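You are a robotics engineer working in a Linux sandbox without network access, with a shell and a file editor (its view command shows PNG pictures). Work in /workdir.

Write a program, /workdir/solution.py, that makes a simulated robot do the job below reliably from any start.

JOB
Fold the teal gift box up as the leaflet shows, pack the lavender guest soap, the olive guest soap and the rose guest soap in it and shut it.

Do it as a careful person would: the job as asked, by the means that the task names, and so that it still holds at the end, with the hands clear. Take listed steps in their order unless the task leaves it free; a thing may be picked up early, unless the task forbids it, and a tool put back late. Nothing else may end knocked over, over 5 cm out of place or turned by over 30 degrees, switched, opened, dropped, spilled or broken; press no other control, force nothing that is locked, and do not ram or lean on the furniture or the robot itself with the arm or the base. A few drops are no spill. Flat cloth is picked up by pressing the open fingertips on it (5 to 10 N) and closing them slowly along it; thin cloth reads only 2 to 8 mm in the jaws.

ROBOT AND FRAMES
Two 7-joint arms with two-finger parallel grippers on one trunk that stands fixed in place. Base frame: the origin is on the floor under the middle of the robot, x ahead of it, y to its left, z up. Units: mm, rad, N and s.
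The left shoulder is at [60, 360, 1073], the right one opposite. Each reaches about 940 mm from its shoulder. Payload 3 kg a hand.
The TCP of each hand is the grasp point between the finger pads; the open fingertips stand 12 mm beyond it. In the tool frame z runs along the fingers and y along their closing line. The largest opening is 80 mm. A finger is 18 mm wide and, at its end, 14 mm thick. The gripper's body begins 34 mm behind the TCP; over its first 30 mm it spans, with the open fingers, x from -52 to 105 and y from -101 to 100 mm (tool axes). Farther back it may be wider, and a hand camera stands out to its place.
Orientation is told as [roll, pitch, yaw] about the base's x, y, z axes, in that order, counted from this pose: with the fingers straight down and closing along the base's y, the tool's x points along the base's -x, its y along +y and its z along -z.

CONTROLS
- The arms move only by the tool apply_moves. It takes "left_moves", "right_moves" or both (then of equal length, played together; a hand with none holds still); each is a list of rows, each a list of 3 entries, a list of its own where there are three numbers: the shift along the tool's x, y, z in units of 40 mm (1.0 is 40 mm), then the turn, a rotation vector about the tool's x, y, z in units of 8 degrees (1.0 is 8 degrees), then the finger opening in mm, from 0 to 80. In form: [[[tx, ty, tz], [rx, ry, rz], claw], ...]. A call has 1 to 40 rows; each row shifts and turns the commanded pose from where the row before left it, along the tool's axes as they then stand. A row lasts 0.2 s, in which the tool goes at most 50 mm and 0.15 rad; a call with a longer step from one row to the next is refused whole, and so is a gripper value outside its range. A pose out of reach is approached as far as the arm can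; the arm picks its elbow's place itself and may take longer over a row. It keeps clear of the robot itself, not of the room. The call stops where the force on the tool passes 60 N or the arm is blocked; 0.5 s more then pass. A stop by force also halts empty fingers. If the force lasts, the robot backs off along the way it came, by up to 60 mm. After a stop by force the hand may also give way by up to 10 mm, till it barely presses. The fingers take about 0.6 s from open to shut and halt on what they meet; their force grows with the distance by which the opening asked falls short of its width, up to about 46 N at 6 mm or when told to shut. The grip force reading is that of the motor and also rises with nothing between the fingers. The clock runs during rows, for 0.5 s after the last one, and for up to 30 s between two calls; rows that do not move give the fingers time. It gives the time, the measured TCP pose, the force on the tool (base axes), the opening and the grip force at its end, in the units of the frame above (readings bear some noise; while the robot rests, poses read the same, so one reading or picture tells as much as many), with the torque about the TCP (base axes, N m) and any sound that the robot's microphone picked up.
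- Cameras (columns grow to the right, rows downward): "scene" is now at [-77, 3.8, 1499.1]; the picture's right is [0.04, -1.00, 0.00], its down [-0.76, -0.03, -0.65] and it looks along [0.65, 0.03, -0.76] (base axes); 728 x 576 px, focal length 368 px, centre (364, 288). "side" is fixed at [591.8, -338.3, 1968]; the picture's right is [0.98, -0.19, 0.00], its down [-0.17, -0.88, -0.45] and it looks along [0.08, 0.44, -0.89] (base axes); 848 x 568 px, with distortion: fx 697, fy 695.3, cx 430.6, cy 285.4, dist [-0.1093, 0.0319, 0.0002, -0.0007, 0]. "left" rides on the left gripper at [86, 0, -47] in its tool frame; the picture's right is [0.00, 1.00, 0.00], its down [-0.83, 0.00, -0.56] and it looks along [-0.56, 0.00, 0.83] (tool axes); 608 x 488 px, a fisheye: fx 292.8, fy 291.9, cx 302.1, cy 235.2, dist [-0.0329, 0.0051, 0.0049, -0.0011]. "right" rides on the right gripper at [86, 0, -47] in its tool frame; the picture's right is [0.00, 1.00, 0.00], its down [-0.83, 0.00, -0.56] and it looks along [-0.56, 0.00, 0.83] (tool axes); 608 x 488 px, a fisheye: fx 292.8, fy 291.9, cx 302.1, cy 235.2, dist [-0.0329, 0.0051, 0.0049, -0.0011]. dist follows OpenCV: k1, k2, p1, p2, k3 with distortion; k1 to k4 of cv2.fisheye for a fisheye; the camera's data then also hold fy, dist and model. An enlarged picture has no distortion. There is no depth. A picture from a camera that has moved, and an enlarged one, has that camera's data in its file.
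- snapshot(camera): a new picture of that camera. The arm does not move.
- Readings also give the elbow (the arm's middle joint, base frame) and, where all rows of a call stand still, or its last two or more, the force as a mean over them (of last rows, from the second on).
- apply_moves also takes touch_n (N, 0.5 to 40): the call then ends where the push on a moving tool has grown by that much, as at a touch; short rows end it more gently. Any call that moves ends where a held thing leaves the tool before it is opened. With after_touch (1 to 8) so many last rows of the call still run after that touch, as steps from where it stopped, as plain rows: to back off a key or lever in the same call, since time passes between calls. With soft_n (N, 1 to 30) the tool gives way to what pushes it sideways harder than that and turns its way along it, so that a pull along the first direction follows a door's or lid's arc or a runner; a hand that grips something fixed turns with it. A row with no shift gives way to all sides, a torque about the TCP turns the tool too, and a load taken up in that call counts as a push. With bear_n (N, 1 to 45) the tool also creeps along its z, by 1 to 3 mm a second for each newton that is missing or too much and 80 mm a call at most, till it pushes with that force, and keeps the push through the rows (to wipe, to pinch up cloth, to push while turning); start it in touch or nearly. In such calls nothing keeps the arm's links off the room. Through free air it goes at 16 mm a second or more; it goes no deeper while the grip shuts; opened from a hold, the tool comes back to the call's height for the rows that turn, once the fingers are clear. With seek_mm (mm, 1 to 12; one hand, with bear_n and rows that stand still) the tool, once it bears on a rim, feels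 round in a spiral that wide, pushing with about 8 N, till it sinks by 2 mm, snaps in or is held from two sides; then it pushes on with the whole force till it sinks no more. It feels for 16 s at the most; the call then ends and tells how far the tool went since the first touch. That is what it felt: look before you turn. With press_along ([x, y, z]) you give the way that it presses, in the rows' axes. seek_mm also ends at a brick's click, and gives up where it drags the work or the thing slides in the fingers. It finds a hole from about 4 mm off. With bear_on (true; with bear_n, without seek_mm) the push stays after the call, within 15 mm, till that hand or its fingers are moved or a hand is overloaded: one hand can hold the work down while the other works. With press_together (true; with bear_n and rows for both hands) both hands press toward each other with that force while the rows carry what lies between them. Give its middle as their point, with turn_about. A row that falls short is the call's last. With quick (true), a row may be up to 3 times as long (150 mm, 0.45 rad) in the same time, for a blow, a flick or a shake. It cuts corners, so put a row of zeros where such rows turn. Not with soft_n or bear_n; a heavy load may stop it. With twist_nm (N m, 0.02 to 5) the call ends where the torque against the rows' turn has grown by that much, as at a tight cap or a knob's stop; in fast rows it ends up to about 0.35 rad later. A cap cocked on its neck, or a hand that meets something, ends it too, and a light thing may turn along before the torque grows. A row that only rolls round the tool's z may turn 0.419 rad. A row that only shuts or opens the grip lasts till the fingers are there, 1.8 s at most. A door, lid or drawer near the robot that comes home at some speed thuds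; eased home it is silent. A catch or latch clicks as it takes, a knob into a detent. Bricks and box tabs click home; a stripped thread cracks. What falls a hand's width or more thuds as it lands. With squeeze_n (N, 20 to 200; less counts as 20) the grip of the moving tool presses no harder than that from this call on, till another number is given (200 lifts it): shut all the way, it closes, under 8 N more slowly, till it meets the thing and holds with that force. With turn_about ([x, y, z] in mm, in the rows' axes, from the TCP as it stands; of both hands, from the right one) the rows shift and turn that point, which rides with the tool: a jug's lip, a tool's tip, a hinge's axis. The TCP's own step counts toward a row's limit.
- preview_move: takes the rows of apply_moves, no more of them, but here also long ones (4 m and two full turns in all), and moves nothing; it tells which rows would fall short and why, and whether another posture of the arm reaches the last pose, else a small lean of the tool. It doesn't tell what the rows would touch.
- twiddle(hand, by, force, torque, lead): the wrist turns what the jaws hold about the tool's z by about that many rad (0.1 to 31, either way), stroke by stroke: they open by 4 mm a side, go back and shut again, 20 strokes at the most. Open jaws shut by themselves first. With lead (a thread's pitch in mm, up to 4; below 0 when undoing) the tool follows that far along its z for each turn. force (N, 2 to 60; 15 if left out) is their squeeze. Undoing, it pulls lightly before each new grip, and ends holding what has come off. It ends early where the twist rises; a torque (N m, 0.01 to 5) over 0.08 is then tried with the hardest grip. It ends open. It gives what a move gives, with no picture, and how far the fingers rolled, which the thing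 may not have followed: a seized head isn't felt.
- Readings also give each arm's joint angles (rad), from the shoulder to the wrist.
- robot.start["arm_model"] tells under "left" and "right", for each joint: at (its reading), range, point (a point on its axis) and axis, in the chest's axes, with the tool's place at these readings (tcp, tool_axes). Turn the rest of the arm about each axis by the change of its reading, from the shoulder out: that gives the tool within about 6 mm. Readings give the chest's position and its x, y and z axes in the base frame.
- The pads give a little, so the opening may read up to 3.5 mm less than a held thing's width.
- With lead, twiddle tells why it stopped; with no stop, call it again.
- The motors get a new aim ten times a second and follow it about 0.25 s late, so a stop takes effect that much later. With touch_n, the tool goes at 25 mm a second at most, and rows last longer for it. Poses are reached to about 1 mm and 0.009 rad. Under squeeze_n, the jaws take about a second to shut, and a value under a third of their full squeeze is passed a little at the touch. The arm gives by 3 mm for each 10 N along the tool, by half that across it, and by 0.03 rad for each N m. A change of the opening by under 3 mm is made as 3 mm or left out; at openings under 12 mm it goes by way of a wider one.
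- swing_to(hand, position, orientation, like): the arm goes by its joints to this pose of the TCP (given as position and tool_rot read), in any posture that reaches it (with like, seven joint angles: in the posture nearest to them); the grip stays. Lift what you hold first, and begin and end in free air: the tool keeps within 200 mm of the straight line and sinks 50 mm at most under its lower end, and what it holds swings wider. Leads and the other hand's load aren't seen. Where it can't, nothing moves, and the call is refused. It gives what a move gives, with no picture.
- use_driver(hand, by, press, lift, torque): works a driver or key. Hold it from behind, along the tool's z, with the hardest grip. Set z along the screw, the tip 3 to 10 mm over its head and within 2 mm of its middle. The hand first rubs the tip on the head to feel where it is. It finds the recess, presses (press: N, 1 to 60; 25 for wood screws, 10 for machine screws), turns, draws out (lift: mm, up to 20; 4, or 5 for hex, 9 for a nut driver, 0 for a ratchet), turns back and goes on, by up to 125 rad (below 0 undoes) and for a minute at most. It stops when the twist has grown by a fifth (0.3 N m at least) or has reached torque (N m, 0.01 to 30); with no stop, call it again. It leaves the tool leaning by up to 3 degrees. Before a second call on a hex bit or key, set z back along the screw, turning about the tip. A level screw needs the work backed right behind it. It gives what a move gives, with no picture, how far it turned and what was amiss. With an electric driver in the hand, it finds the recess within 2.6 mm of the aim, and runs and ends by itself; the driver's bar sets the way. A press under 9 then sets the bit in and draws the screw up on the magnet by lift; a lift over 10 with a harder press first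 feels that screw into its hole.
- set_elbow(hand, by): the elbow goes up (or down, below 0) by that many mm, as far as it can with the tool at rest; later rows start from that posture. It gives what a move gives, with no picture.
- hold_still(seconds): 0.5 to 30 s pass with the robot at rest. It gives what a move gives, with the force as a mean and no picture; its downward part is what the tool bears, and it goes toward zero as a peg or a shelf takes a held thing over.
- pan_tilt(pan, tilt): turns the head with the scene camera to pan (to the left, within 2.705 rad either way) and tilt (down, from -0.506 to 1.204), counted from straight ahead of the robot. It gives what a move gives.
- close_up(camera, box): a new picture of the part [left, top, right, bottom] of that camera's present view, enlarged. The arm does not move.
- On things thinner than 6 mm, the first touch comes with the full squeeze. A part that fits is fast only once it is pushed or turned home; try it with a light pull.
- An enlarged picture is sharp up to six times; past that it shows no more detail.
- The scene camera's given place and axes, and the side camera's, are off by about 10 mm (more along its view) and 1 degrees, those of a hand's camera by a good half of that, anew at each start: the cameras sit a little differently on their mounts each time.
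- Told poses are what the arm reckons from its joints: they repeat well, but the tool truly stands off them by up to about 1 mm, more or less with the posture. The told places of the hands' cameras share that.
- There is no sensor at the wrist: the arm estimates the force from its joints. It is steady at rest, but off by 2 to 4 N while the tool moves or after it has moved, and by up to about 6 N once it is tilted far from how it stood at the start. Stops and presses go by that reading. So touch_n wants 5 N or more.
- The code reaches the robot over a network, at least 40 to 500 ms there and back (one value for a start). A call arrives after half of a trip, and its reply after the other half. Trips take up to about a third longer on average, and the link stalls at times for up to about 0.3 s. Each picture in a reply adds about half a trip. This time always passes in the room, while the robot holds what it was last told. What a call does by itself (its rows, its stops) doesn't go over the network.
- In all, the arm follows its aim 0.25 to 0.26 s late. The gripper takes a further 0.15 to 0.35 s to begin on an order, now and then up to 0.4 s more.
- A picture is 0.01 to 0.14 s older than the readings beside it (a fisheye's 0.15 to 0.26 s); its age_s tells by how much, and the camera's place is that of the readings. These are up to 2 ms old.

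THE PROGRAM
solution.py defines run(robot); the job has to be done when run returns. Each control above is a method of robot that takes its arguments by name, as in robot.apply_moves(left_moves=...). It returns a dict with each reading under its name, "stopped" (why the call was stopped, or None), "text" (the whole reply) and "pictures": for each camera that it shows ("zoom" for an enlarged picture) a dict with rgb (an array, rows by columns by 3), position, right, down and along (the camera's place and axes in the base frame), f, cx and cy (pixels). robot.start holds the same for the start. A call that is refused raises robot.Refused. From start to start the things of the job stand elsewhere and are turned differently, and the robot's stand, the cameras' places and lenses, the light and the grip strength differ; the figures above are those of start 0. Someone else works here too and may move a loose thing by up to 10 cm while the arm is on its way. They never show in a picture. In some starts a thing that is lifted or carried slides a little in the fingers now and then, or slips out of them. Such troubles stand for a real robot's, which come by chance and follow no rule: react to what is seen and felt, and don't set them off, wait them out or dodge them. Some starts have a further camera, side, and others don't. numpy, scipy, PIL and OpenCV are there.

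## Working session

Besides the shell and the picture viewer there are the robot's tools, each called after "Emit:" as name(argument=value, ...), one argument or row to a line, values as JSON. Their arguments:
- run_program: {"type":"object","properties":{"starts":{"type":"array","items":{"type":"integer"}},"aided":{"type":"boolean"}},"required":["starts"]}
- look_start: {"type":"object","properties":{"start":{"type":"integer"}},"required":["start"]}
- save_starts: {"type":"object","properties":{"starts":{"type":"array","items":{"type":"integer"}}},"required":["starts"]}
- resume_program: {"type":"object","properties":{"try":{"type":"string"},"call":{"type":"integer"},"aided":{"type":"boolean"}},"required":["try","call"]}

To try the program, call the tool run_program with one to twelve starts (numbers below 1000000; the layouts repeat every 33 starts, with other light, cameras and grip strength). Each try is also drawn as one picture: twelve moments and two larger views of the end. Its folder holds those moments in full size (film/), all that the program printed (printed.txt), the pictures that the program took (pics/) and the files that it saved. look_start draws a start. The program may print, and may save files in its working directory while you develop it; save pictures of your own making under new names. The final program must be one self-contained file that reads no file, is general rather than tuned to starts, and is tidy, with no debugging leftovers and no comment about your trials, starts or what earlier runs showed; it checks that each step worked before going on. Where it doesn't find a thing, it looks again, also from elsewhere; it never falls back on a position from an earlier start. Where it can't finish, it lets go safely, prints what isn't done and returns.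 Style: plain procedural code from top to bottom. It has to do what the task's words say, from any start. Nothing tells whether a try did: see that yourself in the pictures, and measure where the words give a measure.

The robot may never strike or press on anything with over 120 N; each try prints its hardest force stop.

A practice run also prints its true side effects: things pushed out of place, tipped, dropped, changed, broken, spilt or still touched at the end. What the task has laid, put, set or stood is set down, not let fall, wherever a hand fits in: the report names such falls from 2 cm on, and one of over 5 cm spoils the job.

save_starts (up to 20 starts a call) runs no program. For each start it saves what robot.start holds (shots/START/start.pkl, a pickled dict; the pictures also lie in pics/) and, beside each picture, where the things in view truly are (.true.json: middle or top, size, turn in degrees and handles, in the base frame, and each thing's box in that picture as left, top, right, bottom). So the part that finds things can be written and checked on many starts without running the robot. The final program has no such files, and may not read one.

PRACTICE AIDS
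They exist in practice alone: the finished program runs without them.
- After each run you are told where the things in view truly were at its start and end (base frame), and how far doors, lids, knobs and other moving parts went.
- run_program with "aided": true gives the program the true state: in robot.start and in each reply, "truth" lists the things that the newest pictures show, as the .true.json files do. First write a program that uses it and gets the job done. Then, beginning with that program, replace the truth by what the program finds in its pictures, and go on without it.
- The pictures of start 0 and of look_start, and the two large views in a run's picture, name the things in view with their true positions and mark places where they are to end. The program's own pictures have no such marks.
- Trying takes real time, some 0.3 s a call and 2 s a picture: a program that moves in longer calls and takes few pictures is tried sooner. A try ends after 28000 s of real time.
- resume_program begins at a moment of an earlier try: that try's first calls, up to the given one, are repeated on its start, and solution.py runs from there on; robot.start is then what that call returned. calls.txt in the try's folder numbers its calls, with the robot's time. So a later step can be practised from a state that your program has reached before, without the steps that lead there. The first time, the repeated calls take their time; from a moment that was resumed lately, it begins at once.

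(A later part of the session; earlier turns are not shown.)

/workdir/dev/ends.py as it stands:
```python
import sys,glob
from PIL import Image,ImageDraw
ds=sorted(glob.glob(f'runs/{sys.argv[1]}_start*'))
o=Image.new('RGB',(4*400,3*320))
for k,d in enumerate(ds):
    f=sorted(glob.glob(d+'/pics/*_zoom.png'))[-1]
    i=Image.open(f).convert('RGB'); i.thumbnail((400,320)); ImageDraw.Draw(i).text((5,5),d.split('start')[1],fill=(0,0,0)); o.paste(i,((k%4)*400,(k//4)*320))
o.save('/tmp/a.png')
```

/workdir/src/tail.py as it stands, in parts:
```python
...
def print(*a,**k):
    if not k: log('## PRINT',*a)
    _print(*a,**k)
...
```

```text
truly, at the start (base frame, mm): teal gift box middle [657.0, 231.0, 742.0], turned -84.0 degrees; lavender guest soap middle [650.0, -64.0, 761.0], turned -83.0 degrees; teal gift box inside top [659.0, 231.0, 744.0], turned -84.0 degrees; olive guest soap middle [721.0, -59.0, 761.0], turned -86.0 degrees; rose guest soap middle [793.0, -54.0, 761.0], turned -89.0 degrees; hand towel middle [742.0, -385.0, 1174.0], its own corners [[623.0, -405.0, 1045.0], [860.0, -379.0, 1047.0], [855.0, -356.0, 1056.0], [625.0, -394.0, 1057.0]], 6% lying open; teal gift box inner wall middle [518.0, 215.0, 742.0], turned to -0.0 degrees (shut 90.0, open 0.0); teal gift box wall top middle [545.0, 218.0, 742.0], turned to -0.0 degrees (shut 90.0, open 0.0); teal gift box front wall middle [572.0, 221.0, 742.0], turned to -0.0 degrees (shut 90.0, open 0.0); teal gift box left front ear middle [557.0, 341.0, 742.0], turned to -0.0 degrees (shut 90.0, open 0.0); teal gift box left side middle [644.0, 351.0, 742.0], turned to 0.0 degrees (shut 90.0, open 0.0); teal gift box right front ear middle [584.0, 102.0, 742.0], turned to -0.0 degrees (shut 90.0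, open 0.0); soap drying board middle [721.0, -59.0, 746.0], turned -86.0 degrees; teal gift box right side middle [670.0, 111.0, 742.0], turned to 0.0 degrees (shut 90.0, open 0.0); teal gift box back wall middle [742.0, 241.0, 742.0], turned to -0.0 degrees (shut 90.0, open 0.0); teal gift box left back ear middle [728.0, 360.0, 742.0], turned to 0.0 degrees (shut 90.0, open 0.0)
truly, at the end (base frame, mm): teal gift box middle [583.0, 132.0, 742.0], turned 4.0 degrees; lavender guest soap middle [622.0, 142.0, 754.0], turned -87.0 degrees; teal gift box inside top [583.0, 134.0, 744.0], turned 4.0 degrees; olive guest soap middle [579.0, 139.0, 754.0], turned -86.0 degrees; rose guest soap middle [536.0, 136.0, 754.0], turned 93.0 degrees; hand towel middle [742.0, -385.0, 1174.0], its own corners [[623.0, -405.0, 1045.0], [860.0, -379.0, 1047.0], [855.0, -356.0, 1056.0], [625.0, -394.0, 1057.0]], 6% lying open; teal gift box left back ear middle [510.0, 185.0, 766.0], turned to 89.4 degrees (shut 90.0, open 0.0)
truly, parts that move: teal gift box inner wall turns from 90 (shut) to 0 (open) degrees: -0 at the start, -1.5 to 111.9 on the way, 85.9 at the end; teal gift box wall top turns from 90 (shut) to 0 (open) degrees: -0 at the start, -0.9 to 98.2 on the way, 93.2 at the end; teal gift box front wall turns from 90 (shut) to 0 (open) degrees: -0 at the start, -0 to 90.5 on the way, 89.4 at the end; teal gift box left front ear turns from 90 (shut) to 0 (open) degrees: -0 at the start, -1 to 128.1 on the way, 89.6 at the end; teal gift box left side turns from 90 (shut) to 0 (open) degrees: 0 at the start, 0 to 134.7 on the way, 89.8 at the end; teal gift box right front ear turns from 90 (shut) to 0 (open) degrees: -0 at the start, -2.6 to 131.4 on the way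, 89.6 at the end; teal gift box right side turns from 90 (shut) to 0 (open) degrees: 0 at the start, 0 to 135.7 on the way, 89.8 at the end; teal gift box back wall turns from 90 (shut) to 0 (open) degrees: -0 at the start, -0.5 to 90.5 on the way, 87.6 at the end
The box is folded, packed and shut.

start 1143: the program ran to its end; ended at 1234 s after 571 calls; force stops 0; side effects: none; picture: runs/145_start1143/film.png
truly, at the start (base frame, mm): teal gift box middle [580.0, 299.0, 742.0], turned -113.0 degrees; lavender guest soap middle [620.0, -80.0, 761.0], turned -10.0 degrees; teal gift box inside top [581.0, 299.0, 744.0], turned -113.0 degrees; olive guest soap middle [636.0, -10.0, 761.0], turned -13.0 degrees; rose guest soap middle [653.0, 60.0, 761.0], turned -16.0 degrees; hand towel middle [645.0, -321.0, 1173.0], its own corners [[525.0, -337.0, 1045.0], [763.0, -320.0, 1047.0], [759.0, -297.0, 1055.0], [527.0, -326.0, 1057.0]], 6% lying open; soap drying board middle [636.0, -10.0, 746.0], turned -13.0 degrees; teal gift box right front ear middle [453.0, 222.0, 742.0], turned to -0.0 degrees (shut 90.0, open 0.0); teal gift box front wall middle [501.0, 332.0, 742.0], turned to -0.0 degrees (shut 90.0, open 0.0); teal gift box wall top middle [475.0, 343.0, 742.0], turned to -0.0 degrees (shut 90.0, open 0.0); teal gift box right side middle [534.0, 188.0, 742.0], turned to 0.0 degrees (shut 90.0, open 0.0); teal gift box inner wall middle [451.0, 353.0, 742.0], turned to -0.0 degrees (shut 90.0, open 0.0); teal gift box right back ear middle [612.0, 156.0, 742.0], turned to 0.0 degrees (shut 90.0, open 0.0); teal gift box back wall middle [659.0, 267.0, 742.0], turned to -0.0 degrees (shut 90.0, open 0.0); teal gift box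 left front ear middle [545.0, 444.0, 742.0], turned to -0.0 degrees (shut 90.0, open 0.0); teal gift box left side middle [626.0, 411.0, 742.0], turned to 0.0 degrees (shut 90.0, open 0.0)
truly, at the end (base frame, mm): teal gift box middle [512.0, 217.0, 742.0], turned 5.0 degrees; lavender guest soap middle [554.0, 227.0, 754.0], turned -86.0 degrees; teal gift box inside top [512.0, 219.0, 744.0], turned 5.0 degrees; olive guest soap middle [512.0, 223.0, 754.0], turned -85.0 degrees; rose guest soap middle [473.0, 220.0, 754.0], turned 95.0 degrees; hand towel middle [645.0, -321.0, 1173.0], its own corners [[525.0, -337.0, 1045.0], [763.0, -320.0, 1047.0], [759.0, -297.0, 1055.0], [527.0, -326.0, 1057.0]], 6% lying open; teal gift box left back ear middle [438.0, 269.0, 766.0], turned to 89.5 degrees (shut 90.0, open 0.0); teal gift box back wall middle [507.0, 279.0, 766.0], turned to 88.2 degrees (shut 90.0, open 0.0); teal gift box left lid wing middle [421.0, 214.0, 769.0], turned to 93.8 degrees (shut 90.0, open 0.0); teal gift box left side middle [416.0, 208.0, 766.0], turned to 89.7 degrees (shut 90.0, open 0.0); teal gift box lid middle [512.0, 223.0, 787.0], turned to 95.1 degrees (shut 90.0, open 0.0); teal gift box right back ear middle [576.0, 281.0, 766.0], turned to 89.5 degrees (shut 90.0, open 0.0)
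truly, parts that move: teal gift box right front ear turns from 90 (shut) to 0 (open) degrees: -0 at the start, -0 to 134 on the way, 89.6 at the end; teal gift box front wall turns from 90 (shut) to 0 (open) degrees: -0 at the start, -0 to 95.4 on the way, 89.4 at the end; teal gift box wall top turns from 90 (shut) to 0 (open) degrees: -0 at the start, -0.9 to 98.2 on the way, 93.9 at the end; teal gift box right side turns from 90 (shut) to 0 (open) degrees: 0 at the start, 0 to 133.6 on the way, 89.7 at the end; teal gift box inner wall turns from 90 (shut) to 0 (open) degrees: -0 at the start, -0.9 to 111.1 on the way, 85.2 at the end; teal gift box right back ear turns from 90 (shut) to 0 (open) degrees: 0 at the start, 0 to 150.5 on the way, 89.5 at the end; teal gift box back wall turns from 90 (shut) to 0 (open) degrees: -0 at the start, -0.4 to 90.5 on the way, 88.2 at the end; teal gift box left front ear turns from 90 (shut) to 0 (open) degrees: -0 at the start, -1.6 to 130.6 on the way, 89.6 at the end
The box is folded, packed and shut.

start 1144: the program ran to its end; ended at 1118 s after 516 calls; force stops 0; side effects: none; picture: runs/145_start1144/film.png
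truly, at the start (base frame, mm): teal gift box middle [651.0, 140.0, 751.0], turned -52.0 degrees; lavender guest soap middle [664.0, -140.0, 770.0], turned -70.0 degrees; teal gift box inside top [653.0, 141.0, 752.0], turned -52.0 degrees; olive guest soap middle [733.0, -119.0, 770.0], turned -73.0 degrees; rose guest soap middle [801.0, -98.0, 770.0], turned -76.0 degrees; hand towel middle [680.0, -446.0, 1182.0], its own corners [[561.0, -468.0, 1054.0], [798.0, -439.0, 1056.0], [792.0, -416.0, 1064.0], [562.0, -457.0, 1065.0]], 6% lying open; soap drying board middle [733.0, -119.0, 754.0], turned -73.0 degrees; teal gift box left front ear middle [508.0, 182.0, 751.0], turned to -0.0 degrees (shut 90.0, open 0.0); teal gift box left side middle [577.0, 235.0, 751.0], turned to 0.0 degrees (shut 90.0, open 0.0); teal gift box left back ear middle [645.0, 288.0, 751.0], turned to 0.0 degrees (shut 90.0, open 0.0); teal gift box front wall middle [584.0, 88.0, 751.0], turned to -0.0 degrees (shut 90.0, open 0.0); teal gift box wall top middle [562.0, 71.0, 751.0], turned to -0.0 degrees (shut 90.0, open 0.0); teal gift box right front ear middle [656.0, -9.0, 751.0], turned to -0.0 degrees (shut 90.0, open 0.0); teal gift box inner wall middle [541.0, 54.0, 751.0], turned to -0.0 degrees (shut 90.0, open 0.0); teal gift box back wall middle [719.0, 193.0, 751.0], turned to -0.0 degrees (shut 90.0, open 0.0); teal gift box left lid wing middle [718.0, 330.0, 751.0], turned to 0.0 degrees (shut 90.0, open 0.0)
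truly, at the end (base frame, mm): teal gift box middle [543.0, 119.0, 751.0], turned 9.0 degrees; lavender guest soap middle [584.0, 134.0, 763.0], turned -82.0 degrees; teal gift box inside top [543.0, 121.0, 752.0], turned 9.0 degrees; olive guest soap middle [542.0, 127.0, 763.0], turned -82.0 degrees; rose guest soap middle [501.0, 121.0, 763.0], turned 98.0 degrees; hand towel middle [680.0, -446.0, 1182.0], its own corners [[561.0, -468.0, 1054.0], [798.0, -439.0, 1056.0], [792.0, -416.0, 1064.0], [562.0, -457.0, 1065.0]], 6% lying open; teal gift box left back ear middle [465.0, 166.0, 775.0], turned to 89.4 degrees (shut 90.0, open 0.0)
truly, parts that move: teal gift box left front ear turns from 90 (shut) to 0 (open) degrees: -0 at the start, -0 to 129.8 on the way, 89.6 at the end; teal gift box left side turns from 90 (shut) to 0 (open) degrees: 0 at the start, 0 to 133.2 on the way, 89.8 at the end; teal gift box left back ear turns from 90 (shut) to 0 (open) degrees: 0 at the start, 0 to 150.3 on the way, 89.4 at the end; teal gift box front wall turns from 90 (shut) to 0 (open) degrees: -0 at the start, -0 to 93.9 on the way, 89.4 at the end; teal gift box wall top turns from 90 (shut) to 0 (open) degrees: -0 at the start, -0 to 97.9 on the way, 91.3 at the end; teal gift box right front ear turns from 90 (shut) to 0 (open) degrees: -0 at the start, -0 to 131.2 on the way, 89.6 at the end; teal gift box inner wall turns from 90 (shut) to 0 (open) degrees: -0 at the start, -0 to 110.1 on the way, 87.9 at the end; teal gift box back wall turns from 90 (shut) to 0 (open) degrees: -0 at the start, -0.7 to 90.5 on the way, 87.6 at the end
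The box is folded, packed and shut.

start 1145: the program ran to its end; ended at 1286 s after 584 calls; force stops 0; side effects: none; picture: runs/145_start1145/film.png
truly, at the start (base frame, mm): teal gift box middle [644.0, 248.0, 734.0], turned -87.0 degrees; lavender guest soap middle [740.0, 0.0, 753.0], turned 163.0 degrees; teal gift box inside top [645.0, 248.0, 735.0], turned -87.0 degrees; olive guest soap middle [715.0, -67.0, 753.0], turned 160.0 degrees; rose guest soap middle [690.0, -135.0, 753.0], turned 157.0 degrees; hand towel middle [666.0, -390.0, 1165.0], its own corners [[546.0, -407.0, 1037.0], [784.0, -388.0, 1039.0], [779.0, -365.0, 1047.0], [548.0, -396.0, 1048.0]], 6% lying open; teal gift box left front ear middle [550.0, 363.0, 734.0], turned to -0.0 degrees (shut 90.0, open 0.0); teal gift box wall top middle [531.0, 242.0, 734.0], turned to -0.0 degrees (shut 90.0, open 0.0); teal gift box front wall middle [558.0, 243.0, 734.0], turned to -0.0 degrees (shut 90.0, open 0.0); teal gift box inner wall middle [504.0, 240.0, 734.0], turned to -0.0 degrees (shut 90.0, open 0.0); teal gift box left side middle [637.0, 368.0, 734.0], turned to 0.0 degrees (shut 90.0, open 0.0); teal gift box left back ear middle [722.0, 373.0, 734.0], turned to 0.0 degrees (shut 90.0, open 0.0); teal gift box back wall middle [729.0, 253.0, 734.0], turned to -0.0 degrees (shut 90.0, open 0.0); teal gift box right front ear middle [563.0, 123.0, 734.0], turned to -0.0 degrees (shut 90.0, open 0.0); teal gift box right side middle [650.0, 127.0, 734.0], turned to 0.0 degrees (shut 90.0, open 0.0); soap drying board middle [715.0, -67.0, 737.0], turned 160.0 degrees
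truly, at the end (base frame, mm): teal gift box middle [539.0, 134.0, 734.0], turned 5.0 degrees; lavender guest soap middle [579.0, 145.0, 746.0], turned 94.0 degrees; teal gift box inside top [539.0, 136.0, 735.0], turned 5.0 degrees; olive guest soap middle [537.0, 141.0, 746.0], turned 94.0 degrees; rose guest soap middle [497.0, 139.0, 746.0], turned 94.0 degrees; hand towel middle [666.0, -390.0, 1165.0], its own corners [[546.0, -407.0, 1037.0], [784.0, -388.0, 1039.0], [779.0, -365.0, 1047.0], [548.0, -396.0, 1048.0]], 6% lying open; teal gift box left back ear middle [465.0, 187.0, 758.0], turned to 89.4 degrees (shut 90.0, open 0.0)
truly, parts that move: teal gift box left front ear turns from 90 (shut) to 0 (open) degrees: -0 at the start, -0 to 127.7 on the way, 89.6 at the end; teal gift box wall top turns from 90 (shut) to 0 (open) degrees: -0 at the start, -0.9 to 98.5 on the way, 94.4 at the end; teal gift box front wall turns from 90 (shut) to 0 (open) degrees: -0 at the start, -0 to 90.6 on the way, 89.4 at the end; teal gift box inner wall turns from 90 (shut) to 0 (open) degrees: -0 at the start, -1.4 to 109.7 on the way, 84.7 at the end; teal gift box left side turns from 90 (shut) to 0 (open) degrees: 0 at the start, 0 to 134 on the way, 89.8 at the end; teal gift box left back ear turns from 90 (shut) to 0 (open) degrees: 0 at the start, 0 to 148 on the way, 89.4 at the end; teal gift box back wall turns from 90 (shut) to 0 (open) degrees: -0 at the start, -0.5 to 90.5 on the way, 87.6 at the end; teal gift box right front ear turns from 90 (shut) to 0 (open) degrees: -0 at the start, -0 to 132.2 on the way, 89.6 at the end
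The box is folded, packed and shut.

start 1146: the program ran to its end; ended at 1199 s after 565 calls; force stops 0; side effects: none; picture: runs/145_start1146/film.png
truly, at the start (base frame, mm): teal gift box middle [554.0, 115.0, 750.0], turned -106.0 degrees; lavender guest soap middle [486.0, -263.0, 769.0], turned -18.0 degrees; teal gift box inside top [556.0, 114.0, 751.0], turned -106.0 degrees; olive guest soap middle [511.0, -195.0, 769.0], turned -21.0 degrees; rose guest soap middle [537.0, -128.0, 769.0], turned -24.0 degrees; hand towel middle [557.0, -469.0, 1181.0], its own corners [[436.0, -474.0, 1053.0], [675.0, -478.0, 1055.0], [673.0, -455.0, 1063.0], [439.0, -463.0, 1064.0]], 6% lying open; teal gift box left back ear middle [669.0, 207.0, 750.0], turned to 0.0 degrees (shut 90.0, open 0.0); teal gift box back wall middle [636.0, 91.0, 750.0], turned to -0.0 degrees (shut 90.0, open 0.0); soap drying board middle [511.0, -195.0, 753.0], turned -21.0 degrees; teal gift box left lid wing middle [747.0, 174.0, 750.0], turned to 0.0 degrees (shut 90.0, open 0.0); teal gift box lid middle [714.0, 69.0, 750.0], turned to -0.0 degrees (shut 90.0, open 0.0); teal gift box left side middle [587.0, 231.0, 750.0], turned to 0.0 degrees (shut 90.0, open 0.0); teal gift box lid flap middle [787.0, 48.0, 750.0], turned to 0.0 degrees (shut 90.0, open 0.0); teal gift box right back ear middle [603.0, -24.0, 750.0], turned to 0.0 degrees (shut 90.0, open 0.0); teal gift box front wall middle [472.0, 139.0, 750.0], turned to -0.0 degrees (shut 90.0, open 0.0); teal gift box left front ear middle [503.0, 255.0, 750.0], turned to -0.0 degrees (shut 90.0, open 0.0)
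truly, at the end (base frame, mm): teal gift box middle [555.0, 109.0, 750.0], turned 4.0 degrees; lavender guest soap middle [595.0, 120.0, 762.0], turned -87.0 degrees; teal gift box inside top [555.0, 111.0, 751.0], turned 4.0 degrees; olive guest soap middle [552.0, 117.0, 762.0], turned -88.0 degrees; rose guest soap middle [511.0, 115.0, 762.0], turned -88.0 degrees; hand towel middle [557.0, -469.0, 1181.0], its own corners [[436.0, -474.0, 1053.0], [675.0, -478.0, 1055.0], [673.0, -455.0, 1063.0], [439.0, -463.0, 1064.0]], 6% lying open; soap drying board middle [511.0, -195.0, 753.0], turned -21.0 degrees; teal gift box left back ear middle [482.0, 163.0, 774.0], turned to 89.4 degrees (shut 90.0, open 0.0)
truly, parts that move: teal gift box left back ear turns from 90 (shut) to 0 (open) degrees: 0 at the start, 0 to 148.3 on the way, 89.4 at the end; teal gift box back wall turns from 90 (shut) to 0 (open) degrees: -0 at the start, -0.6 to 90.5 on the way, 87.6 at the end; teal gift box left lid wing turns from 90 (shut) to 0 (open) degrees: 0 at the start, 0 to 161.2 on the way, 93.6 at the end; teal gift box lid turns from 90 (shut) to 0 (open) degrees: -0 at the start, -0.3 to 95.5 on the way, 95.5 at the end; teal gift box left side turns from 90 (shut) to 0 (open) degrees: 0 at the start, 0 to 133.8 on the way, 89.8 at the end; teal gift box lid flap turns from 90 (shut) to 0 (open) degrees: 0 at the start, 0 to 114.9 on the way, 84.2 at the end; teal gift box right back ear turns from 90 (shut) to 0 (open) degrees: 0 at the start, 0 to 149.6 on the way, 89.4 at the end; teal gift box front wall turns from 90 (shut) to 0 (open) degrees: -0 at the start, -0 to 92.3 on the way, 89.4 at the end
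The box is folded, packed and shut.

start 1147: the program ran to its end; ended at 1440 s after 647 calls; force stops 0; side effects: none; picture: runs/145_start1147/film.png
truly, at the start (base frame, mm): teal gift box middle [676.0, 58.0, 736.0], turned 2.0 degrees; lavender guest soap middle [627.0, -171.0, 755.0], turned -170.0 degrees; teal gift box inside top [676.0, 60.0, 738.0], turned 2.0 degrees; olive guest soap middle [635.0, -243.0, 755.0], turned -173.0 degrees; rose guest soap middle [643.0, -314.0, 755.0], turned -176.0 degrees; hand towel middle [513.0, -522.0, 1168.0], its own corners [[394.0, -497.0, 1040.0], [624.0, -561.0, 1041.0], [628.0, -538.0, 1050.0], [400.0, -487.0, 1051.0]], 6% lying open; teal gift box left back ear middle [553.0, 140.0, 736.0], turned to 0.0 degrees (shut 90.0, open 0.0); teal gift box left side middle [555.0, 55.0, 736.0], turned to 0.0 degrees (shut 90.0, open 0.0); teal gift box back wall middle [674.0, 144.0, 736.0], turned to -0.0 degrees (shut 90.0, open 0.0); teal gift box left lid wing middle [562.0, 224.0, 736.0], turned to 0.0 degrees (shut 90.0, open 0.0); teal gift box left front ear middle [558.0, -32.0, 736.0], turned to -0.0 degrees (shut 90.0, open 0.0); soap drying board middle [635.0, -243.0, 740.0], turned -173.0 degrees; teal gift box lid middle [672.0, 224.0, 736.0], turned to -0.0 degrees (shut 90.0, open 0.0); teal gift box front wall middle [678.0, -28.0, 736.0], turned to -0.0 degrees (shut 90.0, open 0.0); teal gift box wall top middle [679.0, -55.0, 736.0], turned to -0.0 degrees (shut 90.0, open 0.0); teal gift box inner wall middle [680.0, -82.0, 736.0], turned to -0.0 degrees (shut 90.0, open 0.0)
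truly, at the end (base frame, mm): teal gift box middle [608.0, 51.0, 736.0], turned -15.0 degrees; lavender guest soap middle [650.0, 47.0, 748.0], turned 75.0 degrees; teal gift box inside top [609.0, 53.0, 738.0], turned -15.0 degrees; olive guest soap middle [613.0, 59.0, 748.0], turned 70.0 degrees; rose guest soap middle [578.0, 68.0, 756.0], turned 74.0 degrees; hand towel middle [513.0, -522.0, 1168.0], its own corners [[394.0, -497.0, 1040.0], [624.0, -561.0, 1041.0], [628.0, -538.0, 1050.0], [400.0, -487.0, 1051.0]], 6% lying open
truly, parts that move: teal gift box left back ear turns from 90 (shut) to 0 (open) degrees: 0 at the start, 0 to 148.8 on the way, 89.4 at the end; teal gift box left side turns from 90 (shut) to 0 (open) degrees: 0 at the start, 0 to 134.1 on the way, 89.8 at the end; teal gift box back wall turns from 90 (shut) to 0 (open) degrees: -0 at the start, -0.7 to 90.5 on the way, 87.6 at the end; teal gift box left lid wing turns from 90 (shut) to 0 (open) degrees: 0 at the start, 0 to 160.8 on the way, 93 at the end; teal gift box left front ear turns from 90 (shut) to 0 (open) degrees: -0 at the start, -0 to 128.6 on the way, 89.6 at the end; teal gift box lid turns from 90 (shut) to 0 (open) degrees: -0 at the start, -0.4 to 95.7 on the way, 95.7 at the end; teal gift box front wall turns from 90 (shut) to 0 (open) degrees: -0 at the start, -0 to 90.5 on the way, 89.4 at the end; teal gift box wall top turns from 90 (shut) to 0 (open) degrees: -0 at the start, -0 to 97.1 on the way, 93.1 at the end
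pack_soap: the right hand did not get where it was sent (stopped in row 4 (right hand): the held thing left the tool; the commanded pose is now the measured one)
pack_soap: the right hand did not get where it was sent (stopped in row 6 (right hand): the held thing left the tool; the commanded pose is now the measured one)
The box is folded, packed and shut.
```

```bash
cd /workdir && python dev/ends.py 145; cmp solution.py final_144.py && echo same; cat runs/145_start1138/printed.txt; ls runs/145_start1138/pics | tail -32 | tr '\n' ' '; cat dev/mont.py
```

```text
same
The box is folded, packed and shut.
593_zoom.json 593_zoom.png 597_right.json 597_right.png 607_zoom.json 607_zoom.png 616_zoom.json 616_zoom.png 617_zoom.json 617_zoom.png 618_zoom.json 618_zoom.png 619_zoom.json 619_zoom.png 620_zoom.json 620_zoom.png 621_zoom.json 621_zoom.png 622_zoom.json 622_zoom.png 623_zoom.json 623_zoom.png 624_zoom.json 624_zoom.png 625_zoom.json 625_zoom.png 626_zoom.json 626_zoom.png 657_zoom.json 657_zoom.png 667_zoom.json 667_zoom.png import sys
from PIL import Image, ImageDraw
d=sys.argv[1]; names=sys.argv[2:]
import glob
fs=[glob.glob(f'/workdir/runs/{d}/pics/{int(n):03d}_*.png')[0] for n in names]
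c=3; w,h=640,512
W=Image.new('RGB',(c*w,((len(fs)+c-1)//c)*h))
for i,f in enumerate(fs):
    im=Image.open(f).resize((w,h)); ImageDraw.Draw(im).text((4,4),f.split('/')[-1],fill='white'); W.paste(im,(i%c*w,i//c*h))
W.save('/tmp/a.png')
```

View /tmp/a.png

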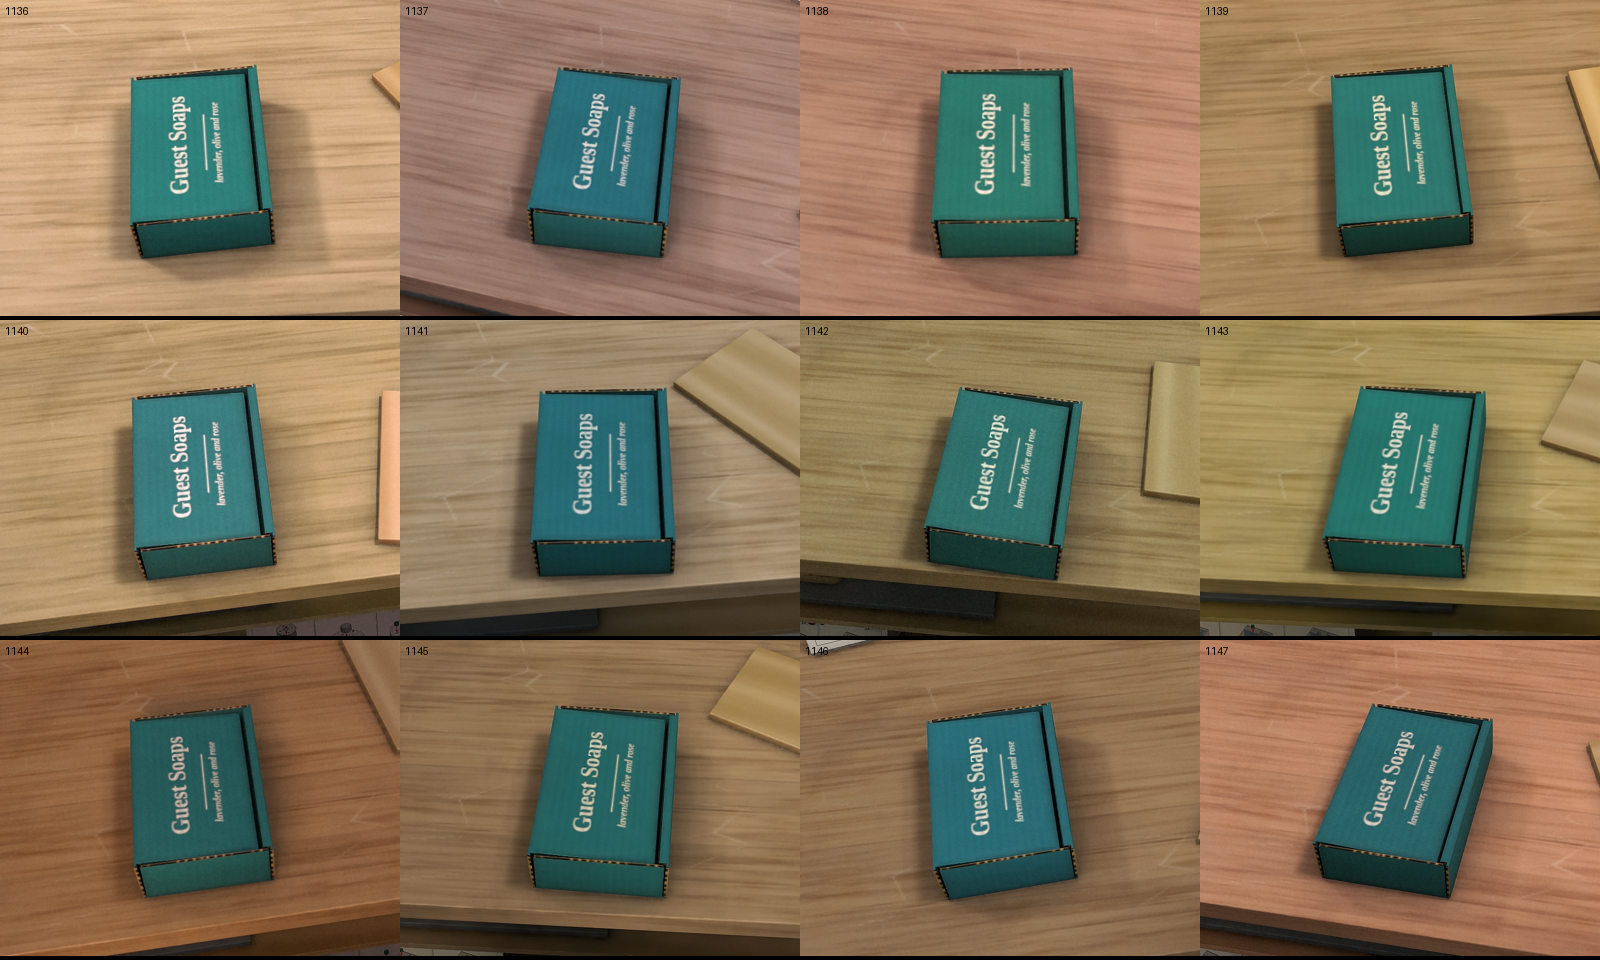

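```bash
cd /workdir && ls runs/145_start1138/pics/*.png | sed 's/.*\///; s/.png//' | tail -42 | tr '\n' ' '; N=$(ls runs/145_start1138/pics/*_right.png | tail -3 | sed 's/.*\///; s/_.*//'); python dev/mont.py 145_start1138 $N 593 607 626
```

```text
287_zoom 323_zoom 371_zoom 392_zoom 415_zoom 428_zoom 457_zoom 487_zoom 516_zoom 537_zoom 538_zoom 539_zoom 540_zoom 544_right 554_zoom 562_zoom 563_zoom 564_zoom 565_zoom 566_zoom 570_right 581_zoom 589_zoom 590_zoom 591_zoom 592_zoom 593_zoom 597_right 607_zoom 616_zoom 617_zoom 618_zoom 619_zoom 620_zoom 621_zoom 622_zoom 623_zoom 624_zoom 625_zoom 626_zoom 657_zoom 667_zoom 
```

View /tmp/a.png

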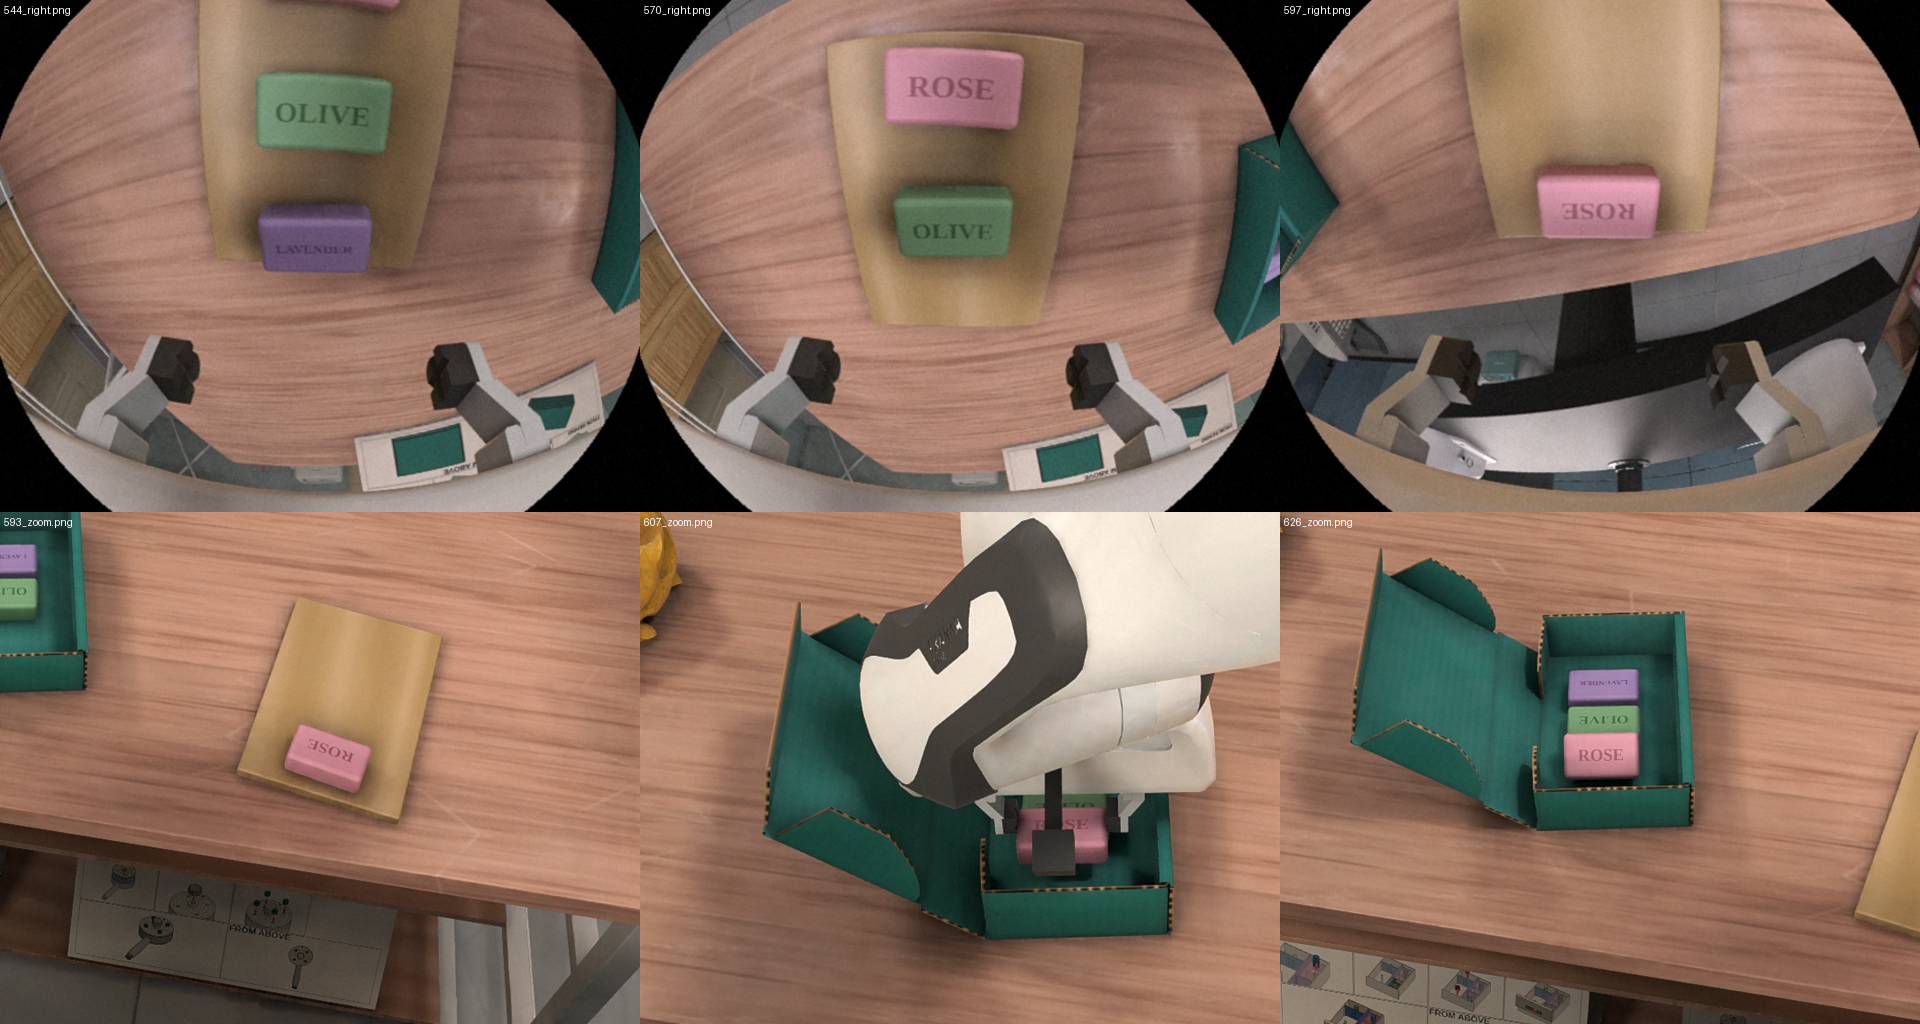

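```bash
cd /workdir && cmp solution.py final_144.py && echo "solution.py is the tested file"; grep -nE "open\(|truth|pickle|imwrite|debug|TODO" solution.py; grep -nE "^(import|from) " solution.py; grep -c "print(" solution.py; cat runs/14[45]_start*/printed.txt | cut -c1-110 | sort | uniq -c
```

```text
solution.py is the tested file
6:from functools import partial
7:from itertools import product
8:from types import SimpleNamespace
10:import cv2
11:import numpy as np
12:from scipy.optimize import least_squares
13:from scipy.spatial.transform import Rotation
3
     24 The box is folded, packed and shut.
      1 pack_soap: the fingers did not get the lavender soap
      2 pack_soap: the fingers did not get the rose soap
      2 pack_soap: the olive soap slipped out of the fingers
      1 pack_soap: the right hand did not get where it was sent (stopped in row 1 (right hand): the held thing left th
      1 pack_soap: the right hand did not get where it was sent (stopped in row 4 (right hand): the held thing left th
      1 pack_soap: the right hand did not get where it was sent (stopped in row 6 (right hand): the held thing left th
      1 pack_soap: the rose soap slipped out of the fingers
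      1 pack_soap: the rose soap was not set down in the box
```

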